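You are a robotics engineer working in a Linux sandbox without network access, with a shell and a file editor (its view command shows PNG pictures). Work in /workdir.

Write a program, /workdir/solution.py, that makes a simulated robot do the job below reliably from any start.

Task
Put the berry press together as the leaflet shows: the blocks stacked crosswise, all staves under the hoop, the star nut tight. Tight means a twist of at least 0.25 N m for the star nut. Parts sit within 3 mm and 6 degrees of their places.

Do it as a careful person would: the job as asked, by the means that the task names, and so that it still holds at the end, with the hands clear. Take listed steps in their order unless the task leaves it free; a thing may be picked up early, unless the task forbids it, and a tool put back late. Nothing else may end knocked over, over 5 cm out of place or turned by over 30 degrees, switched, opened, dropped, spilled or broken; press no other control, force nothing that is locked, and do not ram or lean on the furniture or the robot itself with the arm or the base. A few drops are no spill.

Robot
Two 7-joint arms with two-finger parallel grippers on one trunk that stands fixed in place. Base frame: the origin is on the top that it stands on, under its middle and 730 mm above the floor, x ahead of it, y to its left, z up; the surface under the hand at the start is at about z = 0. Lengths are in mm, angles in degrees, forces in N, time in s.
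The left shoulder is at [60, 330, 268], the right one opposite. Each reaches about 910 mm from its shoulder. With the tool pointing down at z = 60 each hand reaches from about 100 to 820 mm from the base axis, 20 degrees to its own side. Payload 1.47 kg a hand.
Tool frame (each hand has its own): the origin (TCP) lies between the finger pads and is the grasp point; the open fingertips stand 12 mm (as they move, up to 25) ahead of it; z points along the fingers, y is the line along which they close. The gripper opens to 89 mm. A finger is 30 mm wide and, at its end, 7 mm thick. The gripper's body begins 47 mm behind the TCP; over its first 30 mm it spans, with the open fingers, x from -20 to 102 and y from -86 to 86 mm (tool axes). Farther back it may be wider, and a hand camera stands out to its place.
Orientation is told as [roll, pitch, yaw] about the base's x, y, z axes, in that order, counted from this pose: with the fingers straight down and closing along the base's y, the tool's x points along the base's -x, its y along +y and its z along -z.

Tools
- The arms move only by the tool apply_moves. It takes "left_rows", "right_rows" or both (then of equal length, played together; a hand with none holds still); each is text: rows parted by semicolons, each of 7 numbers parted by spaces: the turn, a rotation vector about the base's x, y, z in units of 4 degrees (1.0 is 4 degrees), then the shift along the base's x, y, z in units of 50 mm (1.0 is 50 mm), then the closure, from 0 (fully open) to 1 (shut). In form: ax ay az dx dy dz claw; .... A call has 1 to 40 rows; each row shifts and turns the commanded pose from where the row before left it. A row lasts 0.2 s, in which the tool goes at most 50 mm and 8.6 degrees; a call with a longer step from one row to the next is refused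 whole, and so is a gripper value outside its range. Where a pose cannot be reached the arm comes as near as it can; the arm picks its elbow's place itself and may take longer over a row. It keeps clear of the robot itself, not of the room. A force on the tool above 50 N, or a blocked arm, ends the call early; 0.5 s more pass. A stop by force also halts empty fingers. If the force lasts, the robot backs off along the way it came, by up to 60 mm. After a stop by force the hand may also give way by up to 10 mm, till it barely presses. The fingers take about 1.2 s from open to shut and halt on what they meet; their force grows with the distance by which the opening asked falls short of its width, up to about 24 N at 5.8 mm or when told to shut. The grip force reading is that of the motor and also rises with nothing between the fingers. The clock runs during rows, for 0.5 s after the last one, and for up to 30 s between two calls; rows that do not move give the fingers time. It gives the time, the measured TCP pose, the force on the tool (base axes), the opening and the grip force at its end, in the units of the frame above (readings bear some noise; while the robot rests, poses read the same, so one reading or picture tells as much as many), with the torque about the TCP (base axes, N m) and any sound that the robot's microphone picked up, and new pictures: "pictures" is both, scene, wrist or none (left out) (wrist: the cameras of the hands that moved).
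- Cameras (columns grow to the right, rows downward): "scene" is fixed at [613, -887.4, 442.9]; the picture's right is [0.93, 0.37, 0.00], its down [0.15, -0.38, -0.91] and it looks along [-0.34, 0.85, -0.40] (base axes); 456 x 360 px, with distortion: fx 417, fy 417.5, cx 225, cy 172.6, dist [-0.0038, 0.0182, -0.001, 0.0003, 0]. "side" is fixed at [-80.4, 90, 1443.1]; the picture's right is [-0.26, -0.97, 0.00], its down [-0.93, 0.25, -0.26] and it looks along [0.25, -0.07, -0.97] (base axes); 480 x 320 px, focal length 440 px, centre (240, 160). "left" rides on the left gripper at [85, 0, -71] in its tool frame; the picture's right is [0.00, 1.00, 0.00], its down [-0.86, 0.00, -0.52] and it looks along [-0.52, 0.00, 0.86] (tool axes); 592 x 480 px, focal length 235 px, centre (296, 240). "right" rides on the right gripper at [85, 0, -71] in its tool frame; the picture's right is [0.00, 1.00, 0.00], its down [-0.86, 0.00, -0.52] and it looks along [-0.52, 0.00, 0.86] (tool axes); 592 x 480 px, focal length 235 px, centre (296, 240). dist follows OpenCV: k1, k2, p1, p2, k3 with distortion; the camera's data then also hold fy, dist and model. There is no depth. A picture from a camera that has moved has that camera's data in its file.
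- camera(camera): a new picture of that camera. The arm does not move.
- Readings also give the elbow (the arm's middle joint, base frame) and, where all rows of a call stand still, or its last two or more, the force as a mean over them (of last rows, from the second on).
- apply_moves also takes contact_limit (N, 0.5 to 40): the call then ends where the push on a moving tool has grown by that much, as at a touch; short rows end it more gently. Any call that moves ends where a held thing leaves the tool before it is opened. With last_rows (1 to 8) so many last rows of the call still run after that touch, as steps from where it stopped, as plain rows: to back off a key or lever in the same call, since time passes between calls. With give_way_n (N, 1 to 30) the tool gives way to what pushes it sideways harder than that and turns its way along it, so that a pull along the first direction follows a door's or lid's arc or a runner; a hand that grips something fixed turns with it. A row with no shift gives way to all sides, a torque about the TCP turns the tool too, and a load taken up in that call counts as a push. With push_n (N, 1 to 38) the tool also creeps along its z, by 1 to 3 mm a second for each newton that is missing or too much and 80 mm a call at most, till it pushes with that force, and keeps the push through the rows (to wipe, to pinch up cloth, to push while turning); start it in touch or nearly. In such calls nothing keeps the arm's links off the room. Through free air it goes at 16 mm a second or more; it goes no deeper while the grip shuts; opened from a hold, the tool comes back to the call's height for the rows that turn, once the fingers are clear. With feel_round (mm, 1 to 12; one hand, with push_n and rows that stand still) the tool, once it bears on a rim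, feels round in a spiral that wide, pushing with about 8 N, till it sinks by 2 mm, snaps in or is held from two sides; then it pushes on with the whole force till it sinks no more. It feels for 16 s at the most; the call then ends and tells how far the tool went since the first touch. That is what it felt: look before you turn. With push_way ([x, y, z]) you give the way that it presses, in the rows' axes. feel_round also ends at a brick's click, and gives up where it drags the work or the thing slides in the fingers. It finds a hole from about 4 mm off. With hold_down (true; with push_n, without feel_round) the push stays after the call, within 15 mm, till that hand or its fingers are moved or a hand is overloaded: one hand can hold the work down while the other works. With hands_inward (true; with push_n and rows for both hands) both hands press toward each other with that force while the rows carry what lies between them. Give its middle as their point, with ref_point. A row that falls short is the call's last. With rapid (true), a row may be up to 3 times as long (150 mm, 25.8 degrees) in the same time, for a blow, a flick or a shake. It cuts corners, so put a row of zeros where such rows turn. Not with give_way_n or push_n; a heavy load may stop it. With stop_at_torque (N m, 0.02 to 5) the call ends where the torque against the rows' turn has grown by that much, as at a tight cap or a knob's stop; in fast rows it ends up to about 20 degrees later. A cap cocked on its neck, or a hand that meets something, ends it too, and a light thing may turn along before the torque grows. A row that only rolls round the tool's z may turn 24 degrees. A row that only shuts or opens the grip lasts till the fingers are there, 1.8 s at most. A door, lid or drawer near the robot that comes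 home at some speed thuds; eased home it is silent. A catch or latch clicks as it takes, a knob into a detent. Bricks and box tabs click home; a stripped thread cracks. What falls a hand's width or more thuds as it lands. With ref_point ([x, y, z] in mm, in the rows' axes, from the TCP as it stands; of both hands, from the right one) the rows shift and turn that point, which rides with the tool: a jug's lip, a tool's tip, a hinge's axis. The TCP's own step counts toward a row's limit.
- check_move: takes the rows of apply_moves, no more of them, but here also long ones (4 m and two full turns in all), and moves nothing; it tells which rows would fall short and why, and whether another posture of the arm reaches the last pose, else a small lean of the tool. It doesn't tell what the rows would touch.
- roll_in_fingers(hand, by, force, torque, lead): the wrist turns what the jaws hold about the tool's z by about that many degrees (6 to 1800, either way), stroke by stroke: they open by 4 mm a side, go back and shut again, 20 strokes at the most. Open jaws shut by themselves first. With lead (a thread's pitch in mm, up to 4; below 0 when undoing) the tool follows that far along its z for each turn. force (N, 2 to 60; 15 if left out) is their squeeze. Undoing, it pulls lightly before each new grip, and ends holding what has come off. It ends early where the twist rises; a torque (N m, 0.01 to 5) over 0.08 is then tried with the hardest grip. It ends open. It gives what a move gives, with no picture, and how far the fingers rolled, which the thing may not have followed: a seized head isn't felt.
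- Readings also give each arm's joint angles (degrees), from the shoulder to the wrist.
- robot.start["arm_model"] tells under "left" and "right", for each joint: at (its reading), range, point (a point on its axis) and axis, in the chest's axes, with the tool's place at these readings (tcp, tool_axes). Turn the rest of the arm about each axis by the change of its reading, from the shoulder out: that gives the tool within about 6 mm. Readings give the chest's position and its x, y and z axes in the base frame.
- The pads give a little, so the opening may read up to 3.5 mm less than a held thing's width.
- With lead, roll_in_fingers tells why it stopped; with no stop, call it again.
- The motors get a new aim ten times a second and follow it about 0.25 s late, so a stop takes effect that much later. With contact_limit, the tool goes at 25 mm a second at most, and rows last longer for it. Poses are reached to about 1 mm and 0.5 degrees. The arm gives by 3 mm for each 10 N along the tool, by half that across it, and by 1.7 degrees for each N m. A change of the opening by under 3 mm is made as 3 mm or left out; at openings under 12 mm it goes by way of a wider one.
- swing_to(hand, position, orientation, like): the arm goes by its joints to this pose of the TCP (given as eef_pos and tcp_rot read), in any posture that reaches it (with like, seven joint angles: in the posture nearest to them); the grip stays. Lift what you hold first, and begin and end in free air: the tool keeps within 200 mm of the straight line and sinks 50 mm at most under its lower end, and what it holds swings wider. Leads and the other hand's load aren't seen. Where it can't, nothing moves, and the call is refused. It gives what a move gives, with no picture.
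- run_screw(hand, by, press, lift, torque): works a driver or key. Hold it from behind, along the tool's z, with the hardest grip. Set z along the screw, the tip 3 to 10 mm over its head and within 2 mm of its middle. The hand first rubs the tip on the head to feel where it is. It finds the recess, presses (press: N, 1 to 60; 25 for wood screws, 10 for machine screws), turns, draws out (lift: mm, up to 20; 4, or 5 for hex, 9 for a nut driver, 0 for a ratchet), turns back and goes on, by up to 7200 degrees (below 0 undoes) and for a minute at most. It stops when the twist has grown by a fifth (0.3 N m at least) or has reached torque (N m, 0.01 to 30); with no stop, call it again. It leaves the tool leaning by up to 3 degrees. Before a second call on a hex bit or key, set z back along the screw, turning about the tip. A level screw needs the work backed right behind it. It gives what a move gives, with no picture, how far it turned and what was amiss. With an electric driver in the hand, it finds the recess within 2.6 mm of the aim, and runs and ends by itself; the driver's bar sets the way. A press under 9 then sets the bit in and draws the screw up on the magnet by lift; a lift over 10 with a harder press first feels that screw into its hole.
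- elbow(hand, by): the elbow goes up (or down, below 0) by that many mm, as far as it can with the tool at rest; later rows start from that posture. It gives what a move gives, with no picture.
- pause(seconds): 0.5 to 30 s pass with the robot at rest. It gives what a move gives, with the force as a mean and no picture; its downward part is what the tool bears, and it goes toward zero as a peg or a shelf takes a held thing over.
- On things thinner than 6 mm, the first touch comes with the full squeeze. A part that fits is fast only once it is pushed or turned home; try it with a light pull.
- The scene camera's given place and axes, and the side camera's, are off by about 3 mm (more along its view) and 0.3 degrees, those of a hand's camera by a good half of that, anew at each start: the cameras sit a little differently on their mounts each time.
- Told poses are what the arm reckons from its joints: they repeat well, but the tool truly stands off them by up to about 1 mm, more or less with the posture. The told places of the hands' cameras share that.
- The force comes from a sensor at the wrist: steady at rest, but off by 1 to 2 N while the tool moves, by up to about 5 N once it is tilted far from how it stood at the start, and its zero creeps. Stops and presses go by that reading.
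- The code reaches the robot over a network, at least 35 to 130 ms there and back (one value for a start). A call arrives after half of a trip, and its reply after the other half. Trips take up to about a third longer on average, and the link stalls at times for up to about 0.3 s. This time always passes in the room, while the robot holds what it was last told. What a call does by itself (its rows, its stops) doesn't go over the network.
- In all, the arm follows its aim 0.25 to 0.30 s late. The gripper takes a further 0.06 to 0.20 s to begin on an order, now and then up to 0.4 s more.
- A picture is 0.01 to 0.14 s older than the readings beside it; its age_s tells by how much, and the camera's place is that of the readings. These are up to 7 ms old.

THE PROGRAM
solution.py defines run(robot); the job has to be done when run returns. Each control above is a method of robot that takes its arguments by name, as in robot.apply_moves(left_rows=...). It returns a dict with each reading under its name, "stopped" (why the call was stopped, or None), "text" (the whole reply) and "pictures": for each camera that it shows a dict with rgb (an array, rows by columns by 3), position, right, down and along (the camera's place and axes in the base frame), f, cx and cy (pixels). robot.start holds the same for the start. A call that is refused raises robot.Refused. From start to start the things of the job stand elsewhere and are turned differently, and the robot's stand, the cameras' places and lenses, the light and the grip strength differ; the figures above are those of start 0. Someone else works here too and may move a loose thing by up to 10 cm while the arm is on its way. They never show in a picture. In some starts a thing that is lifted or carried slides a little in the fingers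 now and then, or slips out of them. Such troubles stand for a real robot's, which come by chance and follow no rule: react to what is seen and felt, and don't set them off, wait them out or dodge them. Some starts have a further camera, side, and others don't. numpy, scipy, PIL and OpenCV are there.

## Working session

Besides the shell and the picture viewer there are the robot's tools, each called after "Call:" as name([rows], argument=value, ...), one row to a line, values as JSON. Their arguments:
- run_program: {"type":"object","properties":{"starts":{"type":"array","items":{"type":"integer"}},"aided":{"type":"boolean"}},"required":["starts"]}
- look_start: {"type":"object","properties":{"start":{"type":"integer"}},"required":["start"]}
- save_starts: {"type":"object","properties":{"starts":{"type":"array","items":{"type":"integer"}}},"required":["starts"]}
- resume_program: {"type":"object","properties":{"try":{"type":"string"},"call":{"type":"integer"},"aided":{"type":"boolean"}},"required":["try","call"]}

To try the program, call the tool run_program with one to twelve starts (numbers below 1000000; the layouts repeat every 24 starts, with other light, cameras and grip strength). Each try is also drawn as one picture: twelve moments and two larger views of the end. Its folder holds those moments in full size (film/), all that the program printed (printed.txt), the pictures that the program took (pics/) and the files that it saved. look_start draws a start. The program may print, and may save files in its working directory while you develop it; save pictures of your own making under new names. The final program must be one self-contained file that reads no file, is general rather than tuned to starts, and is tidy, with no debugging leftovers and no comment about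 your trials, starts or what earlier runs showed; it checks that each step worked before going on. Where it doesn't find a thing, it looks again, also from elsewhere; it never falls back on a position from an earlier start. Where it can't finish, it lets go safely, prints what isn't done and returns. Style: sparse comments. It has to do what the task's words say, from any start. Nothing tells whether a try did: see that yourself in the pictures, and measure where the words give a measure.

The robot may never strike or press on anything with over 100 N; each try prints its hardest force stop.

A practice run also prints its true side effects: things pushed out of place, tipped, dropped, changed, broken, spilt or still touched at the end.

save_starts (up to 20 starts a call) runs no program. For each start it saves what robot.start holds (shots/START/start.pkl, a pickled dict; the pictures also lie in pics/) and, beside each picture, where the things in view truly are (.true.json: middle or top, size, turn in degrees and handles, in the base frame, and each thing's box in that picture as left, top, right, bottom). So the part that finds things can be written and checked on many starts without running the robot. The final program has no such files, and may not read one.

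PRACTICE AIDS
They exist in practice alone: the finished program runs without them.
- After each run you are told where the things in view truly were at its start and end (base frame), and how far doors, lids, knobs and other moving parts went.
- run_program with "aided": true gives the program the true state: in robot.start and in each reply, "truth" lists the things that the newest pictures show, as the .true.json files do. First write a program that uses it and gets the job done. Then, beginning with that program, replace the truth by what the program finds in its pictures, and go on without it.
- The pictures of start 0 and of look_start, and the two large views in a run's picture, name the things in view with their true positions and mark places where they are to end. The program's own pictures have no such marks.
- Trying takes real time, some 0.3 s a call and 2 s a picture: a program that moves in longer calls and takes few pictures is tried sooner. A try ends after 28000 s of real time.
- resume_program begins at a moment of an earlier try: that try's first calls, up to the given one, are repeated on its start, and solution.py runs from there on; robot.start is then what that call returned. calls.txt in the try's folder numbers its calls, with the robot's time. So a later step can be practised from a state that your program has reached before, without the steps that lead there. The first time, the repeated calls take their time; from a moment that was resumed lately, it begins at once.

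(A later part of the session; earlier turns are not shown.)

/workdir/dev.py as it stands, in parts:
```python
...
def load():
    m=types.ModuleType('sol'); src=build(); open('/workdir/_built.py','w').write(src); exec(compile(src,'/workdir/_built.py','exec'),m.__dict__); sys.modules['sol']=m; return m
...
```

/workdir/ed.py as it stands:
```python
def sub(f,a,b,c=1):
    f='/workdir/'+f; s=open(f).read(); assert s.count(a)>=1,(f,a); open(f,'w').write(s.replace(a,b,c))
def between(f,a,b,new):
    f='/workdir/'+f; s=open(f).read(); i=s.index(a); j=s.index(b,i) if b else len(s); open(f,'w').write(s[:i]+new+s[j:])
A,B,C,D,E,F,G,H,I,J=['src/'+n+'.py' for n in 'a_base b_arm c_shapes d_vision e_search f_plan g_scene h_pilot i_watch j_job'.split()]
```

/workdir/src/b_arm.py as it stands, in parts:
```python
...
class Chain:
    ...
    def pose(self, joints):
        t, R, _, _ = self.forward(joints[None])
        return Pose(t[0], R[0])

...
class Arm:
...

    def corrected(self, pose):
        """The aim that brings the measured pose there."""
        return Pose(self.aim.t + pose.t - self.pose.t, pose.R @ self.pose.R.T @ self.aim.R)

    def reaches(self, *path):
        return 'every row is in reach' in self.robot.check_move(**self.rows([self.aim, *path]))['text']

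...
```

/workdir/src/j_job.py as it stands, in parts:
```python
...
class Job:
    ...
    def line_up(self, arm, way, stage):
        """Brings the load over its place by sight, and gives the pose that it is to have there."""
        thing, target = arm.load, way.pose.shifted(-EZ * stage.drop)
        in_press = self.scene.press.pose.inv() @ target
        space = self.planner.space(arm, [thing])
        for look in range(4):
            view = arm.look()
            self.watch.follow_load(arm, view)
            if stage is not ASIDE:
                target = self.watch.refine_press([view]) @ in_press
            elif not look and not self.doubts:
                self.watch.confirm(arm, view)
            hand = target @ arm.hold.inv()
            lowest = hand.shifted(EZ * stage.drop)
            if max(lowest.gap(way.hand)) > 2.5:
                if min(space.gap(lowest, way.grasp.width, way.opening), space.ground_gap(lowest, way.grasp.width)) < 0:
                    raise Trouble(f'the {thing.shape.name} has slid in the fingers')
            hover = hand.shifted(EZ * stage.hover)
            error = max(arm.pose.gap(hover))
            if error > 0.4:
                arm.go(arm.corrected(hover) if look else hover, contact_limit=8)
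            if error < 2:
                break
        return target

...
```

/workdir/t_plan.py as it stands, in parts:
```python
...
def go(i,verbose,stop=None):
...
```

```bash
cd /workdir && python3 - <<'EOF'
from ed import *
between(B,"    def corrected(self, pose):","    def reaches","")
sub(J,'''            error = max(arm.pose.gap(hover))
            if error > 0.4:
                arm.go(arm.corrected(hover) if look else hover, contact_limit=8)
''','''            error = max(arm.aim.gap(hover))
            if error > 0.3:
                arm.go(hover, contact_limit=8)
''')
EOF
python3 -c "import dev; dev.load()"; cat solution.py; cat t_plan.py | head -50; cat par.sh
```

```text
exec(open('/workdir/harness.py').read())
ST['noroll']=True
def run(robot): main(robot)
from vt import *
import sys,types
class FakeRobot:
    def __init__(s,i): s.start=pickle.load(open(f'shots/{i}/start.pkl','rb'))
def setup(i):
    L,E=pickle.load(open(f'/workdir/data/found{i}.pkl','rb')); K=[Thing(SH[n],Pose(t,R),s) for n,t,R,s in L]
    J=Job(FakeRobot(i)); sc=J.scene; sc.things=K
    p=sc.press; p.pose=flat(*p.pose.t[:2],8,heading(p.pose.R[:,0])); sc.mat.pose.t[2]=0
    for k in sc.parts:
        R=lying(k.pose.R)
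        if norm(rotvec(R@k.pose.R.T))<3.5:
            k.pose=k.pose.turned(R@k.pose.R.T,k.middle); d=sc.ground(k.middle)-k.skin[:,2].min()
            if abs(d)<4: k.pose=k.pose.shifted(EZ*d)
    return J
def go(i,verbose,stop=None):
    J=setup(i); sc=J.scene
    t00=time.time(); txt=''
    while J.undone():
        st=J.undone()[0]; t0=time.time()
        try: m=J.plan(st)
        except Trouble as e:
            things=e.things; G=sc.goals(st)
            if stop: return J
            txt+=' FAIL(%s %s)'%(st.shape.name,[t.middle.round() for t in things]); things[0].seat=G[0].seat; things[0].pose=G[0].shifted(-EZ*st.drop); continue
        th=m.thing; final=isinstance(m.put.pose,Goal)
        if verbose: print('%.1fs'%(time.time()-t0),desc(th),m.arm.name,'final' if final else 'aside %s'%m.put.pose.t.round(),'gap %.1f %.1f'%(m.pick.gap,m.put.gap),'cost %.1f %.1f %.1f'%(m.pick.cost,m.pick.grasp.cost,m.put.cost),'w',m.pick.grasp.width,'op',m.pick.opening,m.put.opening,'tilt %d %d'%(angle(m.pick.hand.R[:,2],-EZ),angle(m.put.hand.R[:,2],-EZ)))
        txt+=' %s%s%d%s'%(th.shape.name[:1] if th.shape is not NUT else 'N',m.arm.name[0].upper(),m.cost,'' if final else '*')+('!' if m.pick.gap<3 else '')
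        th.moves+=1
        if final: th.pose=m.put.pose.shifted(-EZ*st.drop); th.seat=m.put.pose.seat
        else: th.pose=m.put.pose; th.seat=None
    print(i,'%.0fs'%(time.time()-t00),txt,flush=True)
if __name__=='__main__':
    for i in sys.argv[1:]: go(int(i),len(sys.argv)==2)
export OMP_NUM_THREADS=1 OPENBLAS_NUM_THREADS=1
p=$1; shift; a=(); b=(); k=0
for x in "$@"; do if (( k%2 )); then b+=($x); else a+=($x); fi; k=$((k+1)); done
python $p ${a[@]} > v/o1.txt 2>&1 & python $p ${b[@]} > v/o2.txt 2>&1; wait; cat v/o1.txt v/o2.txt
```

Call:
run_program(starts=[3,7,8,9], aided=true)

```text
start 3: the program ran to its end; ended at 540 s after 345 calls; force stops 0; side effects: press block is still touched; picture: runs/031_start3/film.png
truly, at the start (base frame, mm): round strainer middle [360.0, 110.0, 18.0], turned -90.0 degrees; half pressing plate middle [391.0, 260.0, 16.0], turned -90.0 degrees; half pressing plate middle [291.0, 264.0, 16.0], turned 80.0 degrees; press block middle [48.0, 242.0, 13.0], turned -34.0 degrees; press block middle [154.0, -33.0, 11.0], turned 84.0 degrees; press block middle [150.0, -187.0, 17.0], turned 136.0 degrees; press block middle [159.0, -406.0, 18.0], turned -175.0 degrees; red thrust disc middle [390.0, -245.0, 13.0], turned -90.0 degrees; basket stave middle [506.0, -66.0, 58.0], turned 36.0 degrees; basket stave middle [552.0, 118.0, 6.0], turned -142.0 degrees; basket stave middle [541.0, 239.0, 50.0], turned 11.0 degrees; basket stave middle [538.0, 353.0, 50.0], turned 125.0 degrees; basket stave middle [542.0, 289.0, 50.0], turned 45.0 degrees; basket stave middle [532.0, -130.0, 50.0], turned -88.0 degrees; basket stave middle [519.0, -206.0, 50.0], turned 88.0 degrees; basket stave middle [433.0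, -296.0, 58.0], turned -174.0 degrees
truly, at the end (base frame, mm): round strainer middle [340.0, -74.0, 46.0], turned 134.0 degrees; half pressing plate middle [367.0, -75.0, 48.0], turned -89.0 degrees; half pressing plate middle [315.0, -74.0, 48.0], turned 90.0 degrees; press block middle [53.0, 237.0, 165.0], turned -32.0 degrees; press block middle [340.0, -54.0, 69.0], turned -1.0 degrees; press block middle [340.0, -96.0, 69.0], turned 0.0 degrees; press block middle [159.0, -406.0, 18.0], turned -175.0 degrees; red thrust disc middle [390.0, -245.0, 13.0], turned -90.0 degrees; basket stave middle [506.0, -66.0, 58.0], turned 36.0 degrees; basket stave middle [552.0, 118.0, 6.0], turned -142.0 degrees; basket stave middle [541.0, 239.0, 50.0], turned 11.0 degrees; basket stave middle [538.0, 353.0, 50.0], turned 125.0 degrees; basket stave middle [542.0, 289.0, 50.0], turned 45.0 degrees; basket stave middle [532.0, -130.0, 50.0], turned -88.0 degrees; basket stave middle [519.0, -206.0, 50.0], turned 88.0 degrees; basket stave middle [433.0, -296.0, 58.0], turned -174.0 degrees
ABORT 5 seated, best 5

start 7: the program ran to its end; ended at 1147 s after 662 calls; force stops 0; side effects: press nut is still touched; picture: runs/031_start7/film.png
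truly, at the start (base frame, mm): round strainer middle [360.0, 110.0, 18.0], turned -90.0 degrees; half pressing plate middle [389.0, 347.0, 16.0], turned 2.0 degrees; half pressing plate middle [281.0, 264.0, 16.0], turned -83.0 degrees; press block middle [111.0, 167.0, 13.0], turned -161.0 degrees; press block middle [151.0, 82.0, 17.0], turned -51.0 degrees; press block middle [110.0, -179.0, 13.0], turned -132.0 degrees; press block middle [201.0, -419.0, 21.0], turned 171.0 degrees; red thrust disc middle [390.0, -245.0, 13.0], turned -90.0 degrees; basket stave middle [465.0, -26.0, 58.0], turned -126.0 degrees; basket stave middle [494.0, 32.0, 58.0], turned -145.0 degrees; basket stave middle [507.0, 194.0, 58.0], turned 76.0 degrees; basket stave middle [506.0, 282.0, 58.0], turned 104.0 degrees; basket stave middle [391.0, 230.0, 58.0], turned -91.0 degrees; basket stave middle [472.0, -68.0, 58.0], turned 173.0 degrees; basket stave middle [558.0, -104.0, 22.0], turned 91.0 degrees; basket stave middle [509.0, -377.0, 58.0], turned -106.0 degrees
truly, at the end (base frame, mm): round strainer middle [341.0, -75.0, 46.0], turned 113.0 degrees; half pressing plate middle [367.0, -75.0, 48.0], turned -89.0 degrees; half pressing plate middle [315.0, -75.0, 48.0], turned 90.0 degrees; press block middle [340.0, -95.0, 69.0], turned -180.0 degrees; press block middle [340.0, -54.0, 69.0], turned 0.0 degrees; press block middle [361.0, -74.0, 95.0], turned 90.0 degrees; press block middle [319.0, -74.0, 95.0], turned 90.0 degrees; red thrust disc middle [341.0, -74.0, 113.0], turned -60.0 degrees; basket stave middle [404.0, -74.0, 86.0], turned -90.0 degrees; basket stave middle [289.0, -37.0, 86.0], turned -126.0 degrees; basket stave middle [360.0, -14.0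, 86.0], turned 162.0 degrees; basket stave middle [288.0, -113.0, 86.0], turned 126.0 degrees; basket stave middle [392.0, -37.0, 86.0], turned -54.0 degrees; basket stave middle [320.0, -135.0, 86.0], turned 162.0 degrees; basket stave middle [276.0, -74.0, 86.0], turned 90.0 degrees; basket stave middle [359.0, -135.0, 86.0], turned -162.0 degrees
ABORT nut engaged

start 8: the program ran to its end; ended at 522 s after 324 calls; force stops 0; side effects: none; picture: runs/031_start8/film.png
truly, at the start (base frame, mm): round strainer middle [337.0, 209.0, 18.0], turned -76.0 degrees; half pressing plate middle [421.0, 338.0, 16.0], turned 89.0 degrees; half pressing plate middle [309.0, 428.0, 16.0], turned 45.0 degrees; press block middle [186.0, 368.0, 21.0], turned 139.0 degrees; press block middle [54.0, 124.0, 13.0], turned -14.0 degrees; press block middle [145.0, 63.0, 11.0], turned -111.0 degrees; press block middle [172.0, -299.0, 19.0], turned 56.0 degrees; red thrust disc middle [381.0, -138.0, 13.0], turned 49.0 degrees; basket stave middle [470.0, 62.0, 58.0], turned 121.0 degrees; basket stave middle [484.0, 2.0, 58.0], turned -36.0 degrees; basket stave middle [545.0, 385.0, 50.0], turned 44.0 degrees; basket stave middle [399.0, 430.0, 58.0], turned 10.0 degrees; basket stave middle [543.0, 294.0, 50.0], turned 165.0 degrees; basket stave middle [543.0, -39.0, 11.0], turned -90.0 degrees; basket stave middle [532.0, -161.0, 50.0], turned -59.0 degrees; basket stave middle [470.0, -243.0, 58.0], turned -90.0 degrees
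truly, at the end (base frame, mm): round strainer middle [340.0, 25.0, 46.0], turned -82.0 degrees; half pressing plate middle [421.0, 338.0, 16.0], turned 89.0 degrees; half pressing plate middle [365.0, 25.0, 48.0], turned -89.0 degrees; press block middle [186.0, 368.0, 21.0], turned 139.0 degrees; press block middle [54.0, 124.0, 13.0], turned -14.0 degrees; press block middle [145.0, 63.0, 11.0], turned -111.0 degrees; press block middle [171.0, -299.0, 19.0], turned 56.0 degrees; red thrust disc middle [381.0, -138.0, 13.0], turned 49.0 degrees; basket stave middle [470.0, 62.0, 58.0], turned 121.0 degrees; basket stave middle [484.0, 2.0, 58.0], turned -36.0 degrees; basket stave middle [545.0, 385.0, 50.0], turned 44.0 degrees; basket stave middle [399.0, 430.0, 58.0], turned 10.0 degrees; basket stave middle [543.0, 294.0, 50.0], turned 165.0 degrees; basket stave middle [543.0, -39.0, 11.0], turned -90.0 degrees; basket stave middle [532.0, -161.0, 50.0], turned -59.0 degrees; basket stave middle [470.0, -243.0, 58.0], turned -90.0 degrees
Stopped: no headway with the half plates.
Not done: half plates, lower blocks, upper blocks, thrust disc, staves, hoop, star nut, tightening the star nut

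start 9: the program ran to its end; ended at 1535 s after 1073 calls; force stops 1, the hardest at 69 N; side effects: press stave on the floor; picture: runs/031_start9/film.png
truly, at the start (base frame, mm): round strainer middle [310.0, 260.0, 18.0], turned -90.0 degrees; half pressing plate middle [341.0, 410.0, 16.0], turned -90.0 degrees; half pressing plate middle [226.0, 481.0, 16.0], turned -153.0 degrees; press block middle [109.0, 431.0, 18.0], turned -122.0 degrees; press block middle [99.0, 213.0, 17.0], turned 38.0 degrees; press block middle [163.0, -196.0, 21.0], turned -1.0 degrees; press block middle [1.0, -216.0, 13.0], turned -116.0 degrees; red thrust disc middle [320.0, -80.0, 13.0], turned 160.0 degrees; basket stave middle [480.0, 287.0, 50.0], turned -106.0 degrees; basket stave middle [393.0, 244.0, 58.0], turned -95.0 degrees; basket stave middle [452.0, 373.0, 58.0], turned 120.0 degrees; basket stave middle [328.0, 513.0, 50.0], turned 80.0 degrees; basket stave middle [382.0, 512.0, 50.0], turned 10.0 degrees; basket stave middle [457.0, 85.0, 58.0], turned -22.0 degrees; basket stave middle [428.0, 41.0, 58.0], turned 135.0 degrees; basket stave middle [420.0, -193.0, 58.0], turned -90.0 degrees
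truly, at the end (base frame, mm): round strainer middle [287.0, 76.0, 46.0], turned -98.0 degrees; half pressing plate middle [313.0, 77.0, 48.0], turned -89.0 degrees; half pressing plate middle [262.0, 73.0, 48.0], turned 92.0 degrees; press block middle [288.0, 55.0, 69.0], turned -180.0 degrees; press block middle [265.0, 77.0, 95.0], turned 90.0 degrees; press block middle [287.0, 96.0, 69.0], turned 1.0 degrees; press block middle [308.0, 76.0, 95.0], turned 89.0 degrees; red thrust disc middle [287.0, 76.0, 113.0], turned 165.0 degrees; basket stave middle [-12.0, 880.0, -724.0], turned 114.0 degrees; basket stave middle [348.0, 76.0, 86.0], turned -90.0 degrees; basket stave middle [235.0, 38.0, 86.0], turned 126.0 degrees; basket stave middle [223.0, 76.0, 86.0], turned -90.0 degrees; basket stave middle [306.0, 15.0, 86.0], turned -162.0 degrees; basket stave middle [339.0, 114.0, 86.0], turned -54.0 degrees; basket stave middle [307.0, 137.0, 86.0], turned 161.0 degrees; basket stave middle [336.0, 40.0, 86.0], turned -126.0 degrees
Stopped: no headway with the staves.
Not done: staves, hoop, star nut, tightening the star nut
```

```bash
cd /workdir; ./brief 031_start3 031_start8 031_start9 | cut -c1-260 | head -150; wc -l src/*.py
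```

```text
== 031_start3
  99   116  152 SURVEY  ['(-0.0 0.6 -3.2 -1.7 2.3 -2.6)', '(0.3 -1.1 -0.0 -1.0 -0.3 -2.0)'] missing []
 165   275  288    REFUSED swing_to it found no way there; nothing moved
 167   278  290    REFUSED swing_to it found no way there; nothing moved
 169   281  292    REFUSED swing_to it found no way there; nothing moved
 171   283  293    REFUSED swing_to it found no way there; nothing moved
 173   285  294    REFUSED swing_to it found no way there; nothing moved
 173   285  294 TROUBLE no clear way for the left arm
 195   328  338 PLAN lower blocks 3.7s block (154.3 -33.4 10.9) y83.9 t90.0 sc0.84L right ASIDE to (224.8 95.1 19.1) gap 5.8 18.7 cost 8.3 2.0 0.8 w 26 op 48 38 tilt 0 0
 215   364  366 PLAN lower blocks 0.7s block (225.4 95.2 19.2) y54.2 t90.0 sc0.68L right ASIDE to (224.8 95.1 21.1) gap 8.7 26.9 cost 6.7 1.5 9.9 w 74 op 89.0 86 tilt 29 60
 219   370  369 TROUBLE the block is out of reach this way
 219   370  370 PLAN lower blocks 0.8s block (225.4 95.2 19.2) y54.2 t90.0 sc0.68L right ASIDE to (224.8 95.1 21.1) gap 5.7 21.0 cost 16.2 1.5 7.1 w 74 op 89.0 86 tilt 44 45
 222   374  372    REFUSED swing_to it found no way there; nothing moved
 224   377  374    REFUSED swing_to it found no way there; nothing moved
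 226   380  375    REFUSED swing_to it found no way there; nothing moved
 228   381  376    REFUSED swing_to it found no way there; nothing moved
 228   381  376 TROUBLE no clear way for the right arm
 228   381  380 PLAN lower blocks 3.7s block (225.4 95.2 19.2) y-125.8 t90.0 sc0.68L right ASIDE to (224.8 95.1 19.1) gap 26.0 14.0 cost 0.8 2.0 1.0 w 26 op 48 38 tilt 0 0
 248   419  414 PLAN lower blocks 0.6s block (224.7 95.2 19.2) y114.3 t90.0 sc0.64L left ASIDE to (224.8 95.1 21.1) gap 24.8 26.9 cost 4.3 1.5 10.4 w 74 op 89.0 86 tilt 30 60
 290   491  480 PLAN upper blocks 1.3s block (47.6 241.6 13.0) y145.9 t0.0 sc0.80L left ASIDE to (224.6 245.1 21.3) gap 10.8 30.0 cost 13.7 3.0 8.3 w 22 op 37 34 tilt 44 45
 304   514  497 TROUBLE the block has slid in the fingers
 305   516  498   REPLAN put 4
 309   519  502 TROUBLE the block has slid in the fingers
 310   520  503   REPLAN put 4
 314   522  506 TROUBLE the block has slid in the fingers
 315   523  506   REPLAN put 4
 319   525  509 TROUBLE the block has slid in the fingers
 320   526  510   REPLAN put 0
 324   528  513 TROUBLE the block has slid in the fingers
 325   529  514   REPLAN put 0
 329   530  516 TROUBLE the block has slid in the fingers
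 330   532  517   REPLAN put 0
 334   533  520 TROUBLE the block has slid in the fingers
 335   534  521   REPLAN put 0
 339   536  523 TROUBLE the block has slid in the fingers
 340   537  524   REPLAN put 0
 344   539  527 TROUBLE the block has slid in the fingers
 345   540  528 ABORT 5 seated, best 5
 345   540  528 END undone ['upper blocks', 'thrust disc', 'staves', 'hoop', 'star nut'] robot time 428
== 031_start8
  99   117  148 SURVEY  ['(-1.6 0.1 1.0 1.6 -0.2 -1.2)', '(-0.1 -0.0 -0.1 -0.5 -2.3 -1.3)'] missing []
 120   191  215 PLAN half plates 8.1s half plate (308.4 427.3 15.7) y45.1 t0.0 sc0.77L left ASIDE to (307.1 233.3 7.8) gap 3.2 30.0 cost 19.2 0.0 7.3 w 48.3 op 70.3 60.3 tilt 0 0
 160   271  319 PLAN failed half plates could not make out or take hold of: half plate
 160   271  319 TROUBLE could not make out or take hold of: half plate
 160   271  319 FIND [array([420.21, 337.76,  15.76])]
 186   320  344 SURVEY  ['(-1.6 0.1 1.0 1.6 -0.2 -1.2)', '(-0.1 -0.0 -0.1 -0.5 -2.3 -1.3)'] missing []
 186   320  373 PLAN failed half plates could not make out or take hold of: half plate
 186   320  373 TROUBLE could not make out or take hold of: half plate
 186   320  373 FIND [array([420.13, 337.92,  15.84])]
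 210   366  398 SURVEY  ['(-1.6 0.1 1.0 1.6 -0.2 -1.2)', '(-0.1 -0.0 -0.1 -0.5 -2.3 -1.3)'] missing []
 210   366  427 PLAN failed half plates could not make out or take hold of: half plate
 210   366  427 TROUBLE could not make out or take hold of: half plate
 210   366  427 FIND [array([420.26, 338.05,  15.75])]
 234   414  452 SURVEY  ['(-1.6 0.1 1.0 1.6 -0.2 -1.2)', '(-0.1 -0.0 -0.1 -0.5 -2.3 -1.3)'] missing []
 234   414  485 PLAN failed half plates could not make out or take hold of: half plate
 234   414  485 TROUBLE could not make out or take hold of: half plate
 234   414  485 FIND [array([420.2 , 337.95,  15.79])]
 257   464  514 SURVEY the left hand did not get through ['(-1.6 0.1 1.0 1.6 -0.2 -1.2)', '(-0.1 -0.0 -0.1 -0.5 -2.3 -1.3)'] missing []
 257   464  514 TROUBLE in recover the left hand did not get through
 257   464  514 FIND [array([420.2 , 337.95,  15.79])]
 274   478  524 SURVEY the left hand did not get through ['(-1.6 0.1 1.0 1.6 -0.2 -1.2)', '(-0.1 -0.0 -0.1 -0.5 -2.3 -1.3)'] missing []
 274   478  524 TROUBLE in recover the left hand did not get through
 274   478  524 FIND [array([420.2 , 337.95,  15.79])]
 282   486  530 SURVEY the left hand did not get through ['(-1.6 0.1 1.0 1.6 -0.2 -1.2)', '(-0.1 -0.0 -0.1 -0.5 -2.3 -1.3)'] missing []
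 282   486  530 TROUBLE in recover the left hand did not get through
 282   486  530 FIND [array([420.2 , 337.95,  15.79])]
 293   496  537 SURVEY the left hand did not get through ['(-1.6 0.1 1.0 1.6 -0.2 -1.2)', '(-0.1 -0.0 -0.1 -0.5 -2.3 -1.3)'] missing []
 293   496  537 TROUBLE in recover the left hand did not get through
 293   496  537 FIND [array([420.2 , 337.95,  15.79])]
 295   498  538 SURVEY the left hand did not get through ['(-1.6 0.1 1.0 1.6 -0.2 -1.2)', '(-0.1 -0.0 -0.1 -0.5 -2.3 -1.3)'] missing []
 295   498  538 TROUBLE in recover the left hand did not get through
 295   498  538 FIND [array([420.2 , 337.95,  15.79])]
 303   503  542 SURVEY the left hand did not get through ['(-1.6 0.1 1.0 1.6 -0.2 -1.2)', '(-0.1 -0.0 -0.1 -0.5 -2.3 -1.3)'] missing []
 303   503  542 TROUBLE in recover the left hand did not get through
 303   503  542 FIND [array([420.2 , 337.95,  15.79])]
 305   507  544 SURVEY the left hand did not get through ['(-1.6 0.1 1.0 1.6 -0.2 -1.2)', '(-0.1 -0.0 -0.1 -0.5 -2.3 -1.3)'] missing []
 305   507  544 TROUBLE in recover the left hand did not get through
 305   507  544 FIND [array([420.2 , 337.95,  15.79])]
 307   509  545 SURVEY the left hand did not get through ['(-1.6 0.1 1.0 1.6 -0.2 -1.2)', '(-0.1 -0.0 -0.1 -0.5 -2.3 -1.3)'] missing []
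 307   509  545 TROUBLE in recover the left hand did not get through
 307   509  545 FIND [array([420.2 , 337.95,  15.79])]
 309   510  545 SURVEY the left hand did not get through ['(-1.6 0.1 1.0 1.6 -0.2 -1.2)', '(-0.1 -0.0 -0.1 -0.5 -2.3 -1.3)'] missing []
 309   510  545 TROUBLE in recover the left hand did not get through
 309   510  545 FIND [array([420.2 , 337.95,  15.79])]
 311   511  546 SURVEY the left hand did not get through ['(-1.6 0.1 1.0 1.6 -0.2 -1.2)', '(-0.1 -0.0 -0.1 -0.5 -2.3 -1.3)'] missing []
 311   511  546 TROUBLE in recover the left hand did not get through
 311   511  546 FIND [array([420.2 , 337.95,  15.79])]
 313   512  547 SURVEY the left hand did not get through ['(-1.6 0.1 1.0 1.6 -0.2 -1.2)', '(-0.1 -0.0 -0.1 -0.5 -2.3 -1.3)'] missing []
 313   512  547 TROUBLE in recover the left hand did not get through
 313   512  547 FIND [array([420.2 , 337.95,  15.79])]
 315   513  547 SURVEY the left hand did not get through ['(-1.6 0.1 1.0 1.6 -0.2 -1.2)', '(-0.1 -0.0 -0.1 -0.5 -2.3 -1.3)'] missing []
 315   513  547 TROUBLE in recover the left hand did not get through
 315   513  547 FIND [array([420.2 , 337.95,  15.79])]
 317   514  548 SURVEY the left hand did not get through ['(-1.6 0.1 1.0 1.6 -0.2 -1.2)', '(-0.1 -0.0 -0.1 -0.5 -2.3 -1.3)'] missing []
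 317   514  548 TROUBLE in recover the left hand did not get through
 317   514  548 FIND [array([420.2 , 337.95,  15.79])]
 319   515  549 SURVEY the left hand did not get through ['(-1.6 0.1 1.0 1.6 -0.2 -1.2)', '(-0.1 -0.0 -0.1 -0.5 -2.3 -1.3)'] missing []
 319   515  549 TROUBLE in recover the left hand did not get through
 319   515  549 FIND [array([420.2 , 337.95,  15.79])]
 321   516  549 SURVEY the left hand did not get through ['(-1.6 0.1 1.0 1.6 -0.2 -1.2)', '(-0.1 -0.0 -0.1 -0.5 -2.3 -1.3)'] missing []
 321   516  549 TROUBLE in recover the left hand did not get through
 321   516  549 FIND [array([420.2 , 337.95,  15.79])]
 323   517  550 SURVEY the left hand did not get through ['(-1.6 0.1 1.0 1.6 -0.2 -1.2)', '(-0.1 -0.0 -0.1 -0.5 -2.3 -1.3)'] missing []
 323   517  550 TROUBLE in recover the left hand did not get through
 324   522  553 END undone ['half plates', 'lower blocks', 'upper blocks', 'thrust disc', 'staves', 'hoop', 'star nut'] robot time 344
== 031_start9
 103   110  146 SURVEY  ['(-1.7 0.4 4.1 -0.2 -1.6 4.3)', '(1.2 -1.5 -0.9 0.6 1.6 2.4)'] missing []
 107   150  166 TROUBLE the strainer is out of reach this way
 148   229  243 PLAN half plates 1.1s stave (327.0 512.9 58.0) y-98.5 t0.0 sc0.52L left ASIDE to (314.6 411.4 58.0) gap 11.4 30.0 cost 1.7 0.0 2.8 w 12 op 27 24 tilt 0 0
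 206   312  320 AUDIT 5
 208   316  323    REFUSED swing_to it found no way there; nothing moved
 210   318  325    REFUSED swing_to it found no way there; nothing moved
 212   321  327    REFUSED swing_to it found no way there; nothing moved
 214   323  328    REFUSED swing_to it found no way there; nothing moved
 216   325  329    REFUSED swing_to it found no way there; nothing moved
 216   325  329 TROUBLE no clear way for the left arm
 219   333  335 TROUBLE the block is out of reach this way
 239   370  372 PLAN lower blocks 2.3s block (108.2 430.6 17.4) y57.1 t9.0 sc0.77 left ASIDE to (174.6 451.3 21.0) gap 9.0 7.9 cost 8.4 4.5 10.8 w 22 op 44 29 tilt 39 45
 280   440  438 PLAN upper blocks 2.2s block (98.5 213.2 16.9) y38.0 t7.2 sc0.72 left ASIDE to (214.7 261.4 21.0) gap 6.6 21.6 cost 15.0 1.5 8.6 w 74 op 89.0 86 tilt 41 45
 319   510  506 PLAN upper blocks 2.7s block (1.9 -216.6 13.0) y64.7 t0.0 sc0.75L right ASIDE to (214.7 261.4 21.0) gap 29.1 5.4 cost 9.7 0.0 18.4 w 22 op 44 29 tilt 45 45
 331   536  523    REFUSED swing_to it found no way there; nothing moved
 333   542  530    REFUSED swing_to it found no way there; nothing moved
 335   544  533    REFUSED swing_to it found no way there; nothing moved
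 337   546  535    REFUSED swing_to it found no way there; nothing moved
 337   546  535 TROUBLE no clear way for the right arm
 338   548  537   REPLAN put 2
 380   616  609 TROUBLE the right hand did not get through
 381   616  610 FIND [array([320.48, -81.29, 101.91])]
 422   656  642 AUDIT 5
 422   656  642 SURVEY  ['(-1.7 0.4 4.1 -0.2 -1.6 4.3)', '(1.2 -1.5 -0.9 0.6 1.6 2.4)'] missing []
 559   882  945   LOWER the stave does not go in calls 26 height 18.0 side (-2.8 0.0)
 559   882  945 TROUBLE the stave does not go in
 560   882  948   REPLAN put 12
 593   928 1058   LOWER the stave does not go in calls 26 height 18.0 side (-2.8 -0.0)
 593   928 1058 TROUBLE the stave does not go in
 594   929 1061   REPLAN put 12
 627   975 1158   LOWER the stave does not go in calls 26 height 18.0 side (-2.8 0.0)
 627   975 1158 TROUBLE the stave does not go in
 628   976 1160   REPLAN put 12
 661  1023 1264   LOWER the stave does not go in calls 26 height 17.8 side (-2.8 0.0)
 661  1023 1264 TROUBLE the stave does not go in
 662  1024 1266   REPLAN put 0
 674  1041 1296 TROUBLE could not make out or take hold of: stave
 674  1041 1296 FIND [array([305.34, 261.24,  57.97])]
 697  1058 1309   GONE ['stave (305.3 261.2 58.0) y150.0 t0.0 sc0.54L']
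 697  1058 1311 SURVEY  ['(-1.7 0.4 4.1 -0.2 -1.6 4.3)', '(1.2 -1.5 -0.9 0.6 1.6 2.4)'] missing []
 729  1118 1374 TROUBLE the left hand did not get through
 730  1119 1377   REPLAN put 10
 734  1126 1386 TROUBLE the left hand did not get through
 735  1127 1388   REPLAN put 10
  109 src/a_base.py
  189 src/b_arm.py
  195 src/c_shapes.py
  293 src/d_vision.py
  246 src/e_search.py
  388 src/f_plan.py
   99 src/g_scene.py
   69 src/h_pilot.py
  250 src/i_watch.py
  280 src/j_job.py
 2118 total
```

```bash
cd /workdir; cat src/a_base.py src/b_arm.py
```

```text
"""Assembles the berry press as its leaflet shows, guided by the hand cameras and the wrist force."""
import collections
import contextlib
import functools
import itertools

import cv2
import numpy as np
from scipy.spatial import cKDTree
from scipy.spatial.transform import Rotation

HANDS = ('left', 'right')
EX, EY, EZ = np.eye(3)
DOWN = np.diag([-1.0, 1.0, -1.0])


class Trouble(Exception):
    """A step did not work out."""


class Lost(Trouble):
    """Things are not where, or as, they were thought to be."""

    def __init__(self, things):
        super().__init__('could not make out or take hold of: ' + (', '.join(thing.shape.name for thing in things) or 'a part'))
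        self.things = things


# ---------------------------------------------------------------- geometry

def vec(*values):
    return np.array(values, float)


def norm(v):
    return np.linalg.norm(v, axis=-1)


def unit(v):
    return v / (norm(v)[..., None] + 1e-12)


def turn(axis, degrees):
    return Rotation.from_rotvec(unit(np.asarray(axis, float)) * np.radians(degrees)).as_matrix()


def rotvec(R):
    return Rotation.from_matrix(R).as_rotvec(degrees=True)


def from_rotvec(degrees):
    return Rotation.from_rotvec(degrees, degrees=True).as_matrix()


def angle(a, b):
    return np.degrees(np.arccos(np.clip(unit(a) @ unit(b), -1, 1)))


def heading(v):
    return np.degrees(np.arctan2(v[1], v[0]))


def polar(radius, degrees, z=0.0):
    a = np.radians(degrees)
    return np.stack(np.broadcast_arrays(radius * np.cos(a), radius * np.sin(a), z), -1)


class Pose:
    def __init__(self, t=(0, 0, 0), R=np.eye(3)):
        self.t = np.array(t, float)
        self.R = np.array(R, float)

    def __call__(self, points):
        return np.asarray(points, float) @ self.R.T + self.t

    def __matmul__(self, other):
        return Pose(self(other.t), self.R @ other.R)

    def local(self, points):
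        return (np.asarray(points, float) - self.t) @ self.R

    def inv(self):
        return Pose(-self.t @ self.R, self.R.T)

    def shifted(self, by):
        return Pose(self.t + by, self.R)

    def turned(self, R, about):
        return Pose(about + R @ (self.t - about), R @ self.R)

    def toward(self, other, share):
        step = from_rotvec(rotvec(other.R @ self.R.T) * share)
        return Pose(self.t + (other.t - self.t) * share, step @ self.R)

    def gap(self, other):
        return norm(other.t - self.t), norm(rotvec(other.R @ self.R.T))


def flat(x, y, z, yaw=0.0):
    return Pose((x, y, z), turn(EZ, yaw))


def hand_down(yaw, pitch=0.0):
    return turn(EZ, yaw) @ turn(EY, pitch) @ DOWN


def box_distance(points, half):
    d = np.abs(points) - half
    return norm(np.maximum(d, 0)) + np.minimum(d.max(-1), 0)
# ---------------------------------------------------------------- arms

FULL_OPENING = 89.0
LINK_RADIUS, SELF_GAP = 55.0, 58.0
SPHERE = np.concatenate([polar(np.cos(a), np.arange(0, 360, 24), np.sin(a)) for a in np.linspace(-1.2, 1.2, 7)])
CAMERA = vec(85, 0, -71)


def reach(opening):
    """How far the fingertips stand ahead of the TCP."""
    return np.sqrt(55.0 ** 2 - (opening / 2 - 9) ** 2) - 30


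def hand_at(tip, R, opening):
    return Pose(tip - R[:, 2] * reach(opening), R)


class Chain:
    """Kinematics of one arm, for many postures at once."""

    def __init__(self, start, name):
        model = start['arm_model'][name]
        chest = Pose(start['chest position'], np.transpose(start['chest axes']))
        self.home = vec(*model['at'])
        self.limits = np.array(model['range'], float)
        self.points = chest(model['point'])
        self.axes = unit(np.array(model['axis'], float) @ chest.R.T)
        self.skew = np.cross(np.eye(3), self.axes[:, None, :])
        self.tool = Pose(chest(model['tcp']), Rotation.from_matrix(chest.R @ np.transpose(model['tool_axes'])).as_matrix())

    def forward(self, joints):
        a = np.radians(joints - self.home)[..., None, None]
        turns = np.eye(3) + np.sin(a) * self.skew + (1 - np.cos(a)) * (self.skew @ self.skew)
        R, t = np.tile(np.eye(3), (len(joints), 1, 1)), np.zeros((len(joints), 3))
        points, axes = np.empty((2, len(joints), 7, 3))
        for i in range(7):
            points[:, i], axes[:, i] = R @ self.points[i] + t, R @ self.axes[i]
            R = R @ turns[:, i]
            t = points[:, i] - R @ self.points[i]
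        return R @ self.tool.t + t, R @ self.tool.R, points, axes

    def pose(self, joints):
        t, R, _, _ = self.forward(joints[None])
        return Pose(t[0], R[0])

    def solve(self, poses, seed=None):
        """Elbow-up postures for these tool poses, and whether each is reached."""
        goal_t, goal_R = np.array([p.t for p in poses]), np.array([p.R for p in poses])
        if seed is None:
            joints = np.tile(vec(0, -10, 0, 115, 0, 70, 0), (len(poses), 1))
            for i, wanted in ((0, goal_t - 200 * goal_R[:, :, 2] - self.points[0]), (6, goal_R[:, :, 0] + 0.5 * goal_R[:, :, 2])):
                t, R, _, axes = self.forward(joints)
                now = R[:, :, 0] if i else t - self.points[0]
                joints[:, i] += np.sign(axes[:, i, 2]) * (heading(wanted.T) - heading(now.T))
                joints[:, i] = (joints[:, i] + 180) % 360 - 180
        else:
            joints = np.broadcast_to(seed, (len(poses), 7)).astype(float)
        for step in range(40):
            t, R, points, axes = self.forward(joints)
            error = np.c_[(goal_t - t) / 300, np.radians(rotvec(goal_R @ R.transpose(0, 2, 1)))]
            J = np.concatenate([np.cross(axes, t[:, None] - points) / 300, axes], 2)
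            J[:, 6] *= (np.abs(joints[:, 6:]) < 170) | (joints[:, 6:] * np.sum(J[:, 6] * error, 1, keepdims=True) < 0)
            inverse = J @ np.linalg.inv(J.transpose(0, 2, 1) @ J + 3e-4 * np.eye(6))
            change = np.degrees(inverse @ error[..., None])
            if seed is None and step < 25:
                wish = -joints * vec(0, 0, 0.5, 0, 0.1, 0, 0)
                change += (np.eye(7) - inverse @ J.transpose(0, 2, 1)) @ wish[..., None]
            size = np.abs(change).max(1)
            joints += change[..., 0] * np.minimum(1, 20 / (size + 1e-9))
            joints = np.clip(joints, self.limits[:, 0] + 4, self.limits[:, 1] - 4)
            if size.max() < 0.02:
                break
        return joints, norm(error) < 0.004


def links(points):
    """Middles of the balls that fill an arm, from the shoulder out."""
    joints = points[:, [1, 2, 3, 5, 6]]
    return np.concatenate([np.linspace(joints[:, k], joints[:, k + 1], n, axis=1) for k, n in enumerate((8, 2, 9, 3))], 1)


class Arm:
    def __init__(self, robot, name):
        self.robot, self.name = robot, name
        self.side = 1 if name == 'left' else -1
        self.chain, self.mount = Chain(robot.start, name), Mount()
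        self.claw, self.width = 0.0, 0.0
        self.load = self.hold = self.taken = None
        self.shunned = []
        self.home = Pose((270, 470 * self.side, 350), hand_down(-80 * self.side))
        self.home_joints = self.chain.solve([self.home])[0][0]
        balls = links(self.chain.forward(self.home_joints[None])[2])[0]
        balls = np.r_[balls, balls[:1] - np.outer((40, 80, 120), EZ)]
        self.home_skin = np.r_[(balls[:, None] + (LINK_RADIUS + SELF_GAP) * SPHERE).reshape(-1, 3),
                               self.home(hand_corners(FULL_OPENING).reshape(-1, 3))]
        self.read(robot.start)
        self.aim = self.pose

    def read(self, reply):
        def value(key):
            return np.array(reply[f'{self.name}_{key}'], float)

        self.pose = Pose(value('eef_pos'), Rotation.from_euler('xyz', value('tcp_rot'), degrees=True).as_matrix() @ DOWN)
        self.joints, self.opening = value('joint angles'), float(value('opening'))
        self.force, self.stopped = value('wrist_force'), reply.get('stopped')
        if self.load:
            self.load.pose = self.pose @ self.hold
        return reply

    @property
    def carried(self):
        return self.hold(self.load.shape.skin) if self.load else np.empty((0, 3))

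    @property
    def empty(self):
        return self.opening < self.width - 5

    @contextlib.contextmanager
    def trying(self, hand):
        """A hand pose that leads to trouble is not planned again."""
        try:
            yield
        except Trouble:
            if not (self.load and self.empty):
                self.shunned.append(hand)
            raise

    def rows(self, poses):
        steps = [np.r_[rotvec(b.R @ a.R.T) / 4, (b.t - a.t) / 50, self.claw] for a, b in zip(poses, poses[1:])]
        return {f'{self.name}_rows': ';'.join(' '.join(f'{v:.5f}' for v in step) for step in steps)}

    def move(self, *path, pace=30.0, rest=0, **options):
        """Goes straight through these poses, at so many mm a row; true if nothing stopped the arm."""
        poses = [self.aim]
        for goal, step in zip(path, np.broadcast_to(pace, len(path))):
            start = poses[-1]
            distance, degrees = start.gap(goal)
            count = int(max(1, np.ceil(distance / step), np.ceil(degrees / min(8, 1 + step / 4))))
            poses += [start.toward(goal, (k + 1) / count) for k in range(count)]
        poses += poses[-1:] * rest
        for first in range(0, len(poses) - 1, 40):
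            part = poses[first:first + 41]
            self.read(self.robot.apply_moves(**self.rows(part), **options))
            self.aim = self.pose if 'push_n' in options else part[-1]
            if self.stopped:
                passed = [a.toward(b, share) for a, b in zip(part, part[1:]) for share in np.linspace(0, 1, 11)]
                self.aim = min(passed, key=lambda pose: sum(pose.gap(self.pose)))
                return False
        return True

    def shift(self, by, **options):
        return self.move(self.aim.shifted(by), **options)

    def go(self, *path, **options):
        """A move through free air that has to arrive."""
        if not self.move(*path, **options) or max(self.pose.gap(path[-1])) > 3:
            raise Trouble(f'the {self.name} hand did not get through')

    def reaches(self, *path):
        return 'every row is in reach' in self.robot.check_move(**self.rows([self.aim, *path]))['text']

    def set_opening(self, opening):
        """The fingers go there with the next move."""
        self.claw = float(np.clip(1 - opening / FULL_OPENING, 0, 1))

    def grip(self, opening):
        self.set_opening(opening)
        self.move(rest=1)

    def swing(self, pose, joints):
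        angles = Rotation.from_matrix(pose.R @ DOWN).as_euler('xyz', degrees=True)
        try:
            self.read(self.robot.swing_to(hand=self.name, position=pose.t.tolist(), orientation=angles.tolist(), like=joints.tolist()))
        except self.robot.Refused:
            return False
        self.aim = pose
        if self.stopped or max(self.pose.gap(pose)) > 4:
            self.aim = self.pose
            raise Trouble(f'the {self.name} arm was stopped on its way')
        return True

    def roll(self, by, **options):
        self.read(self.robot.roll_in_fingers(hand=self.name, by=by, force=20, **options))
        self.aim = self.pose
        self.set_opening(self.opening)

    def look(self):
        picture = self.robot.camera(camera=self.name)['pictures'][self.name]
        return View(picture, self.mount, self.pose, self.opening)
```

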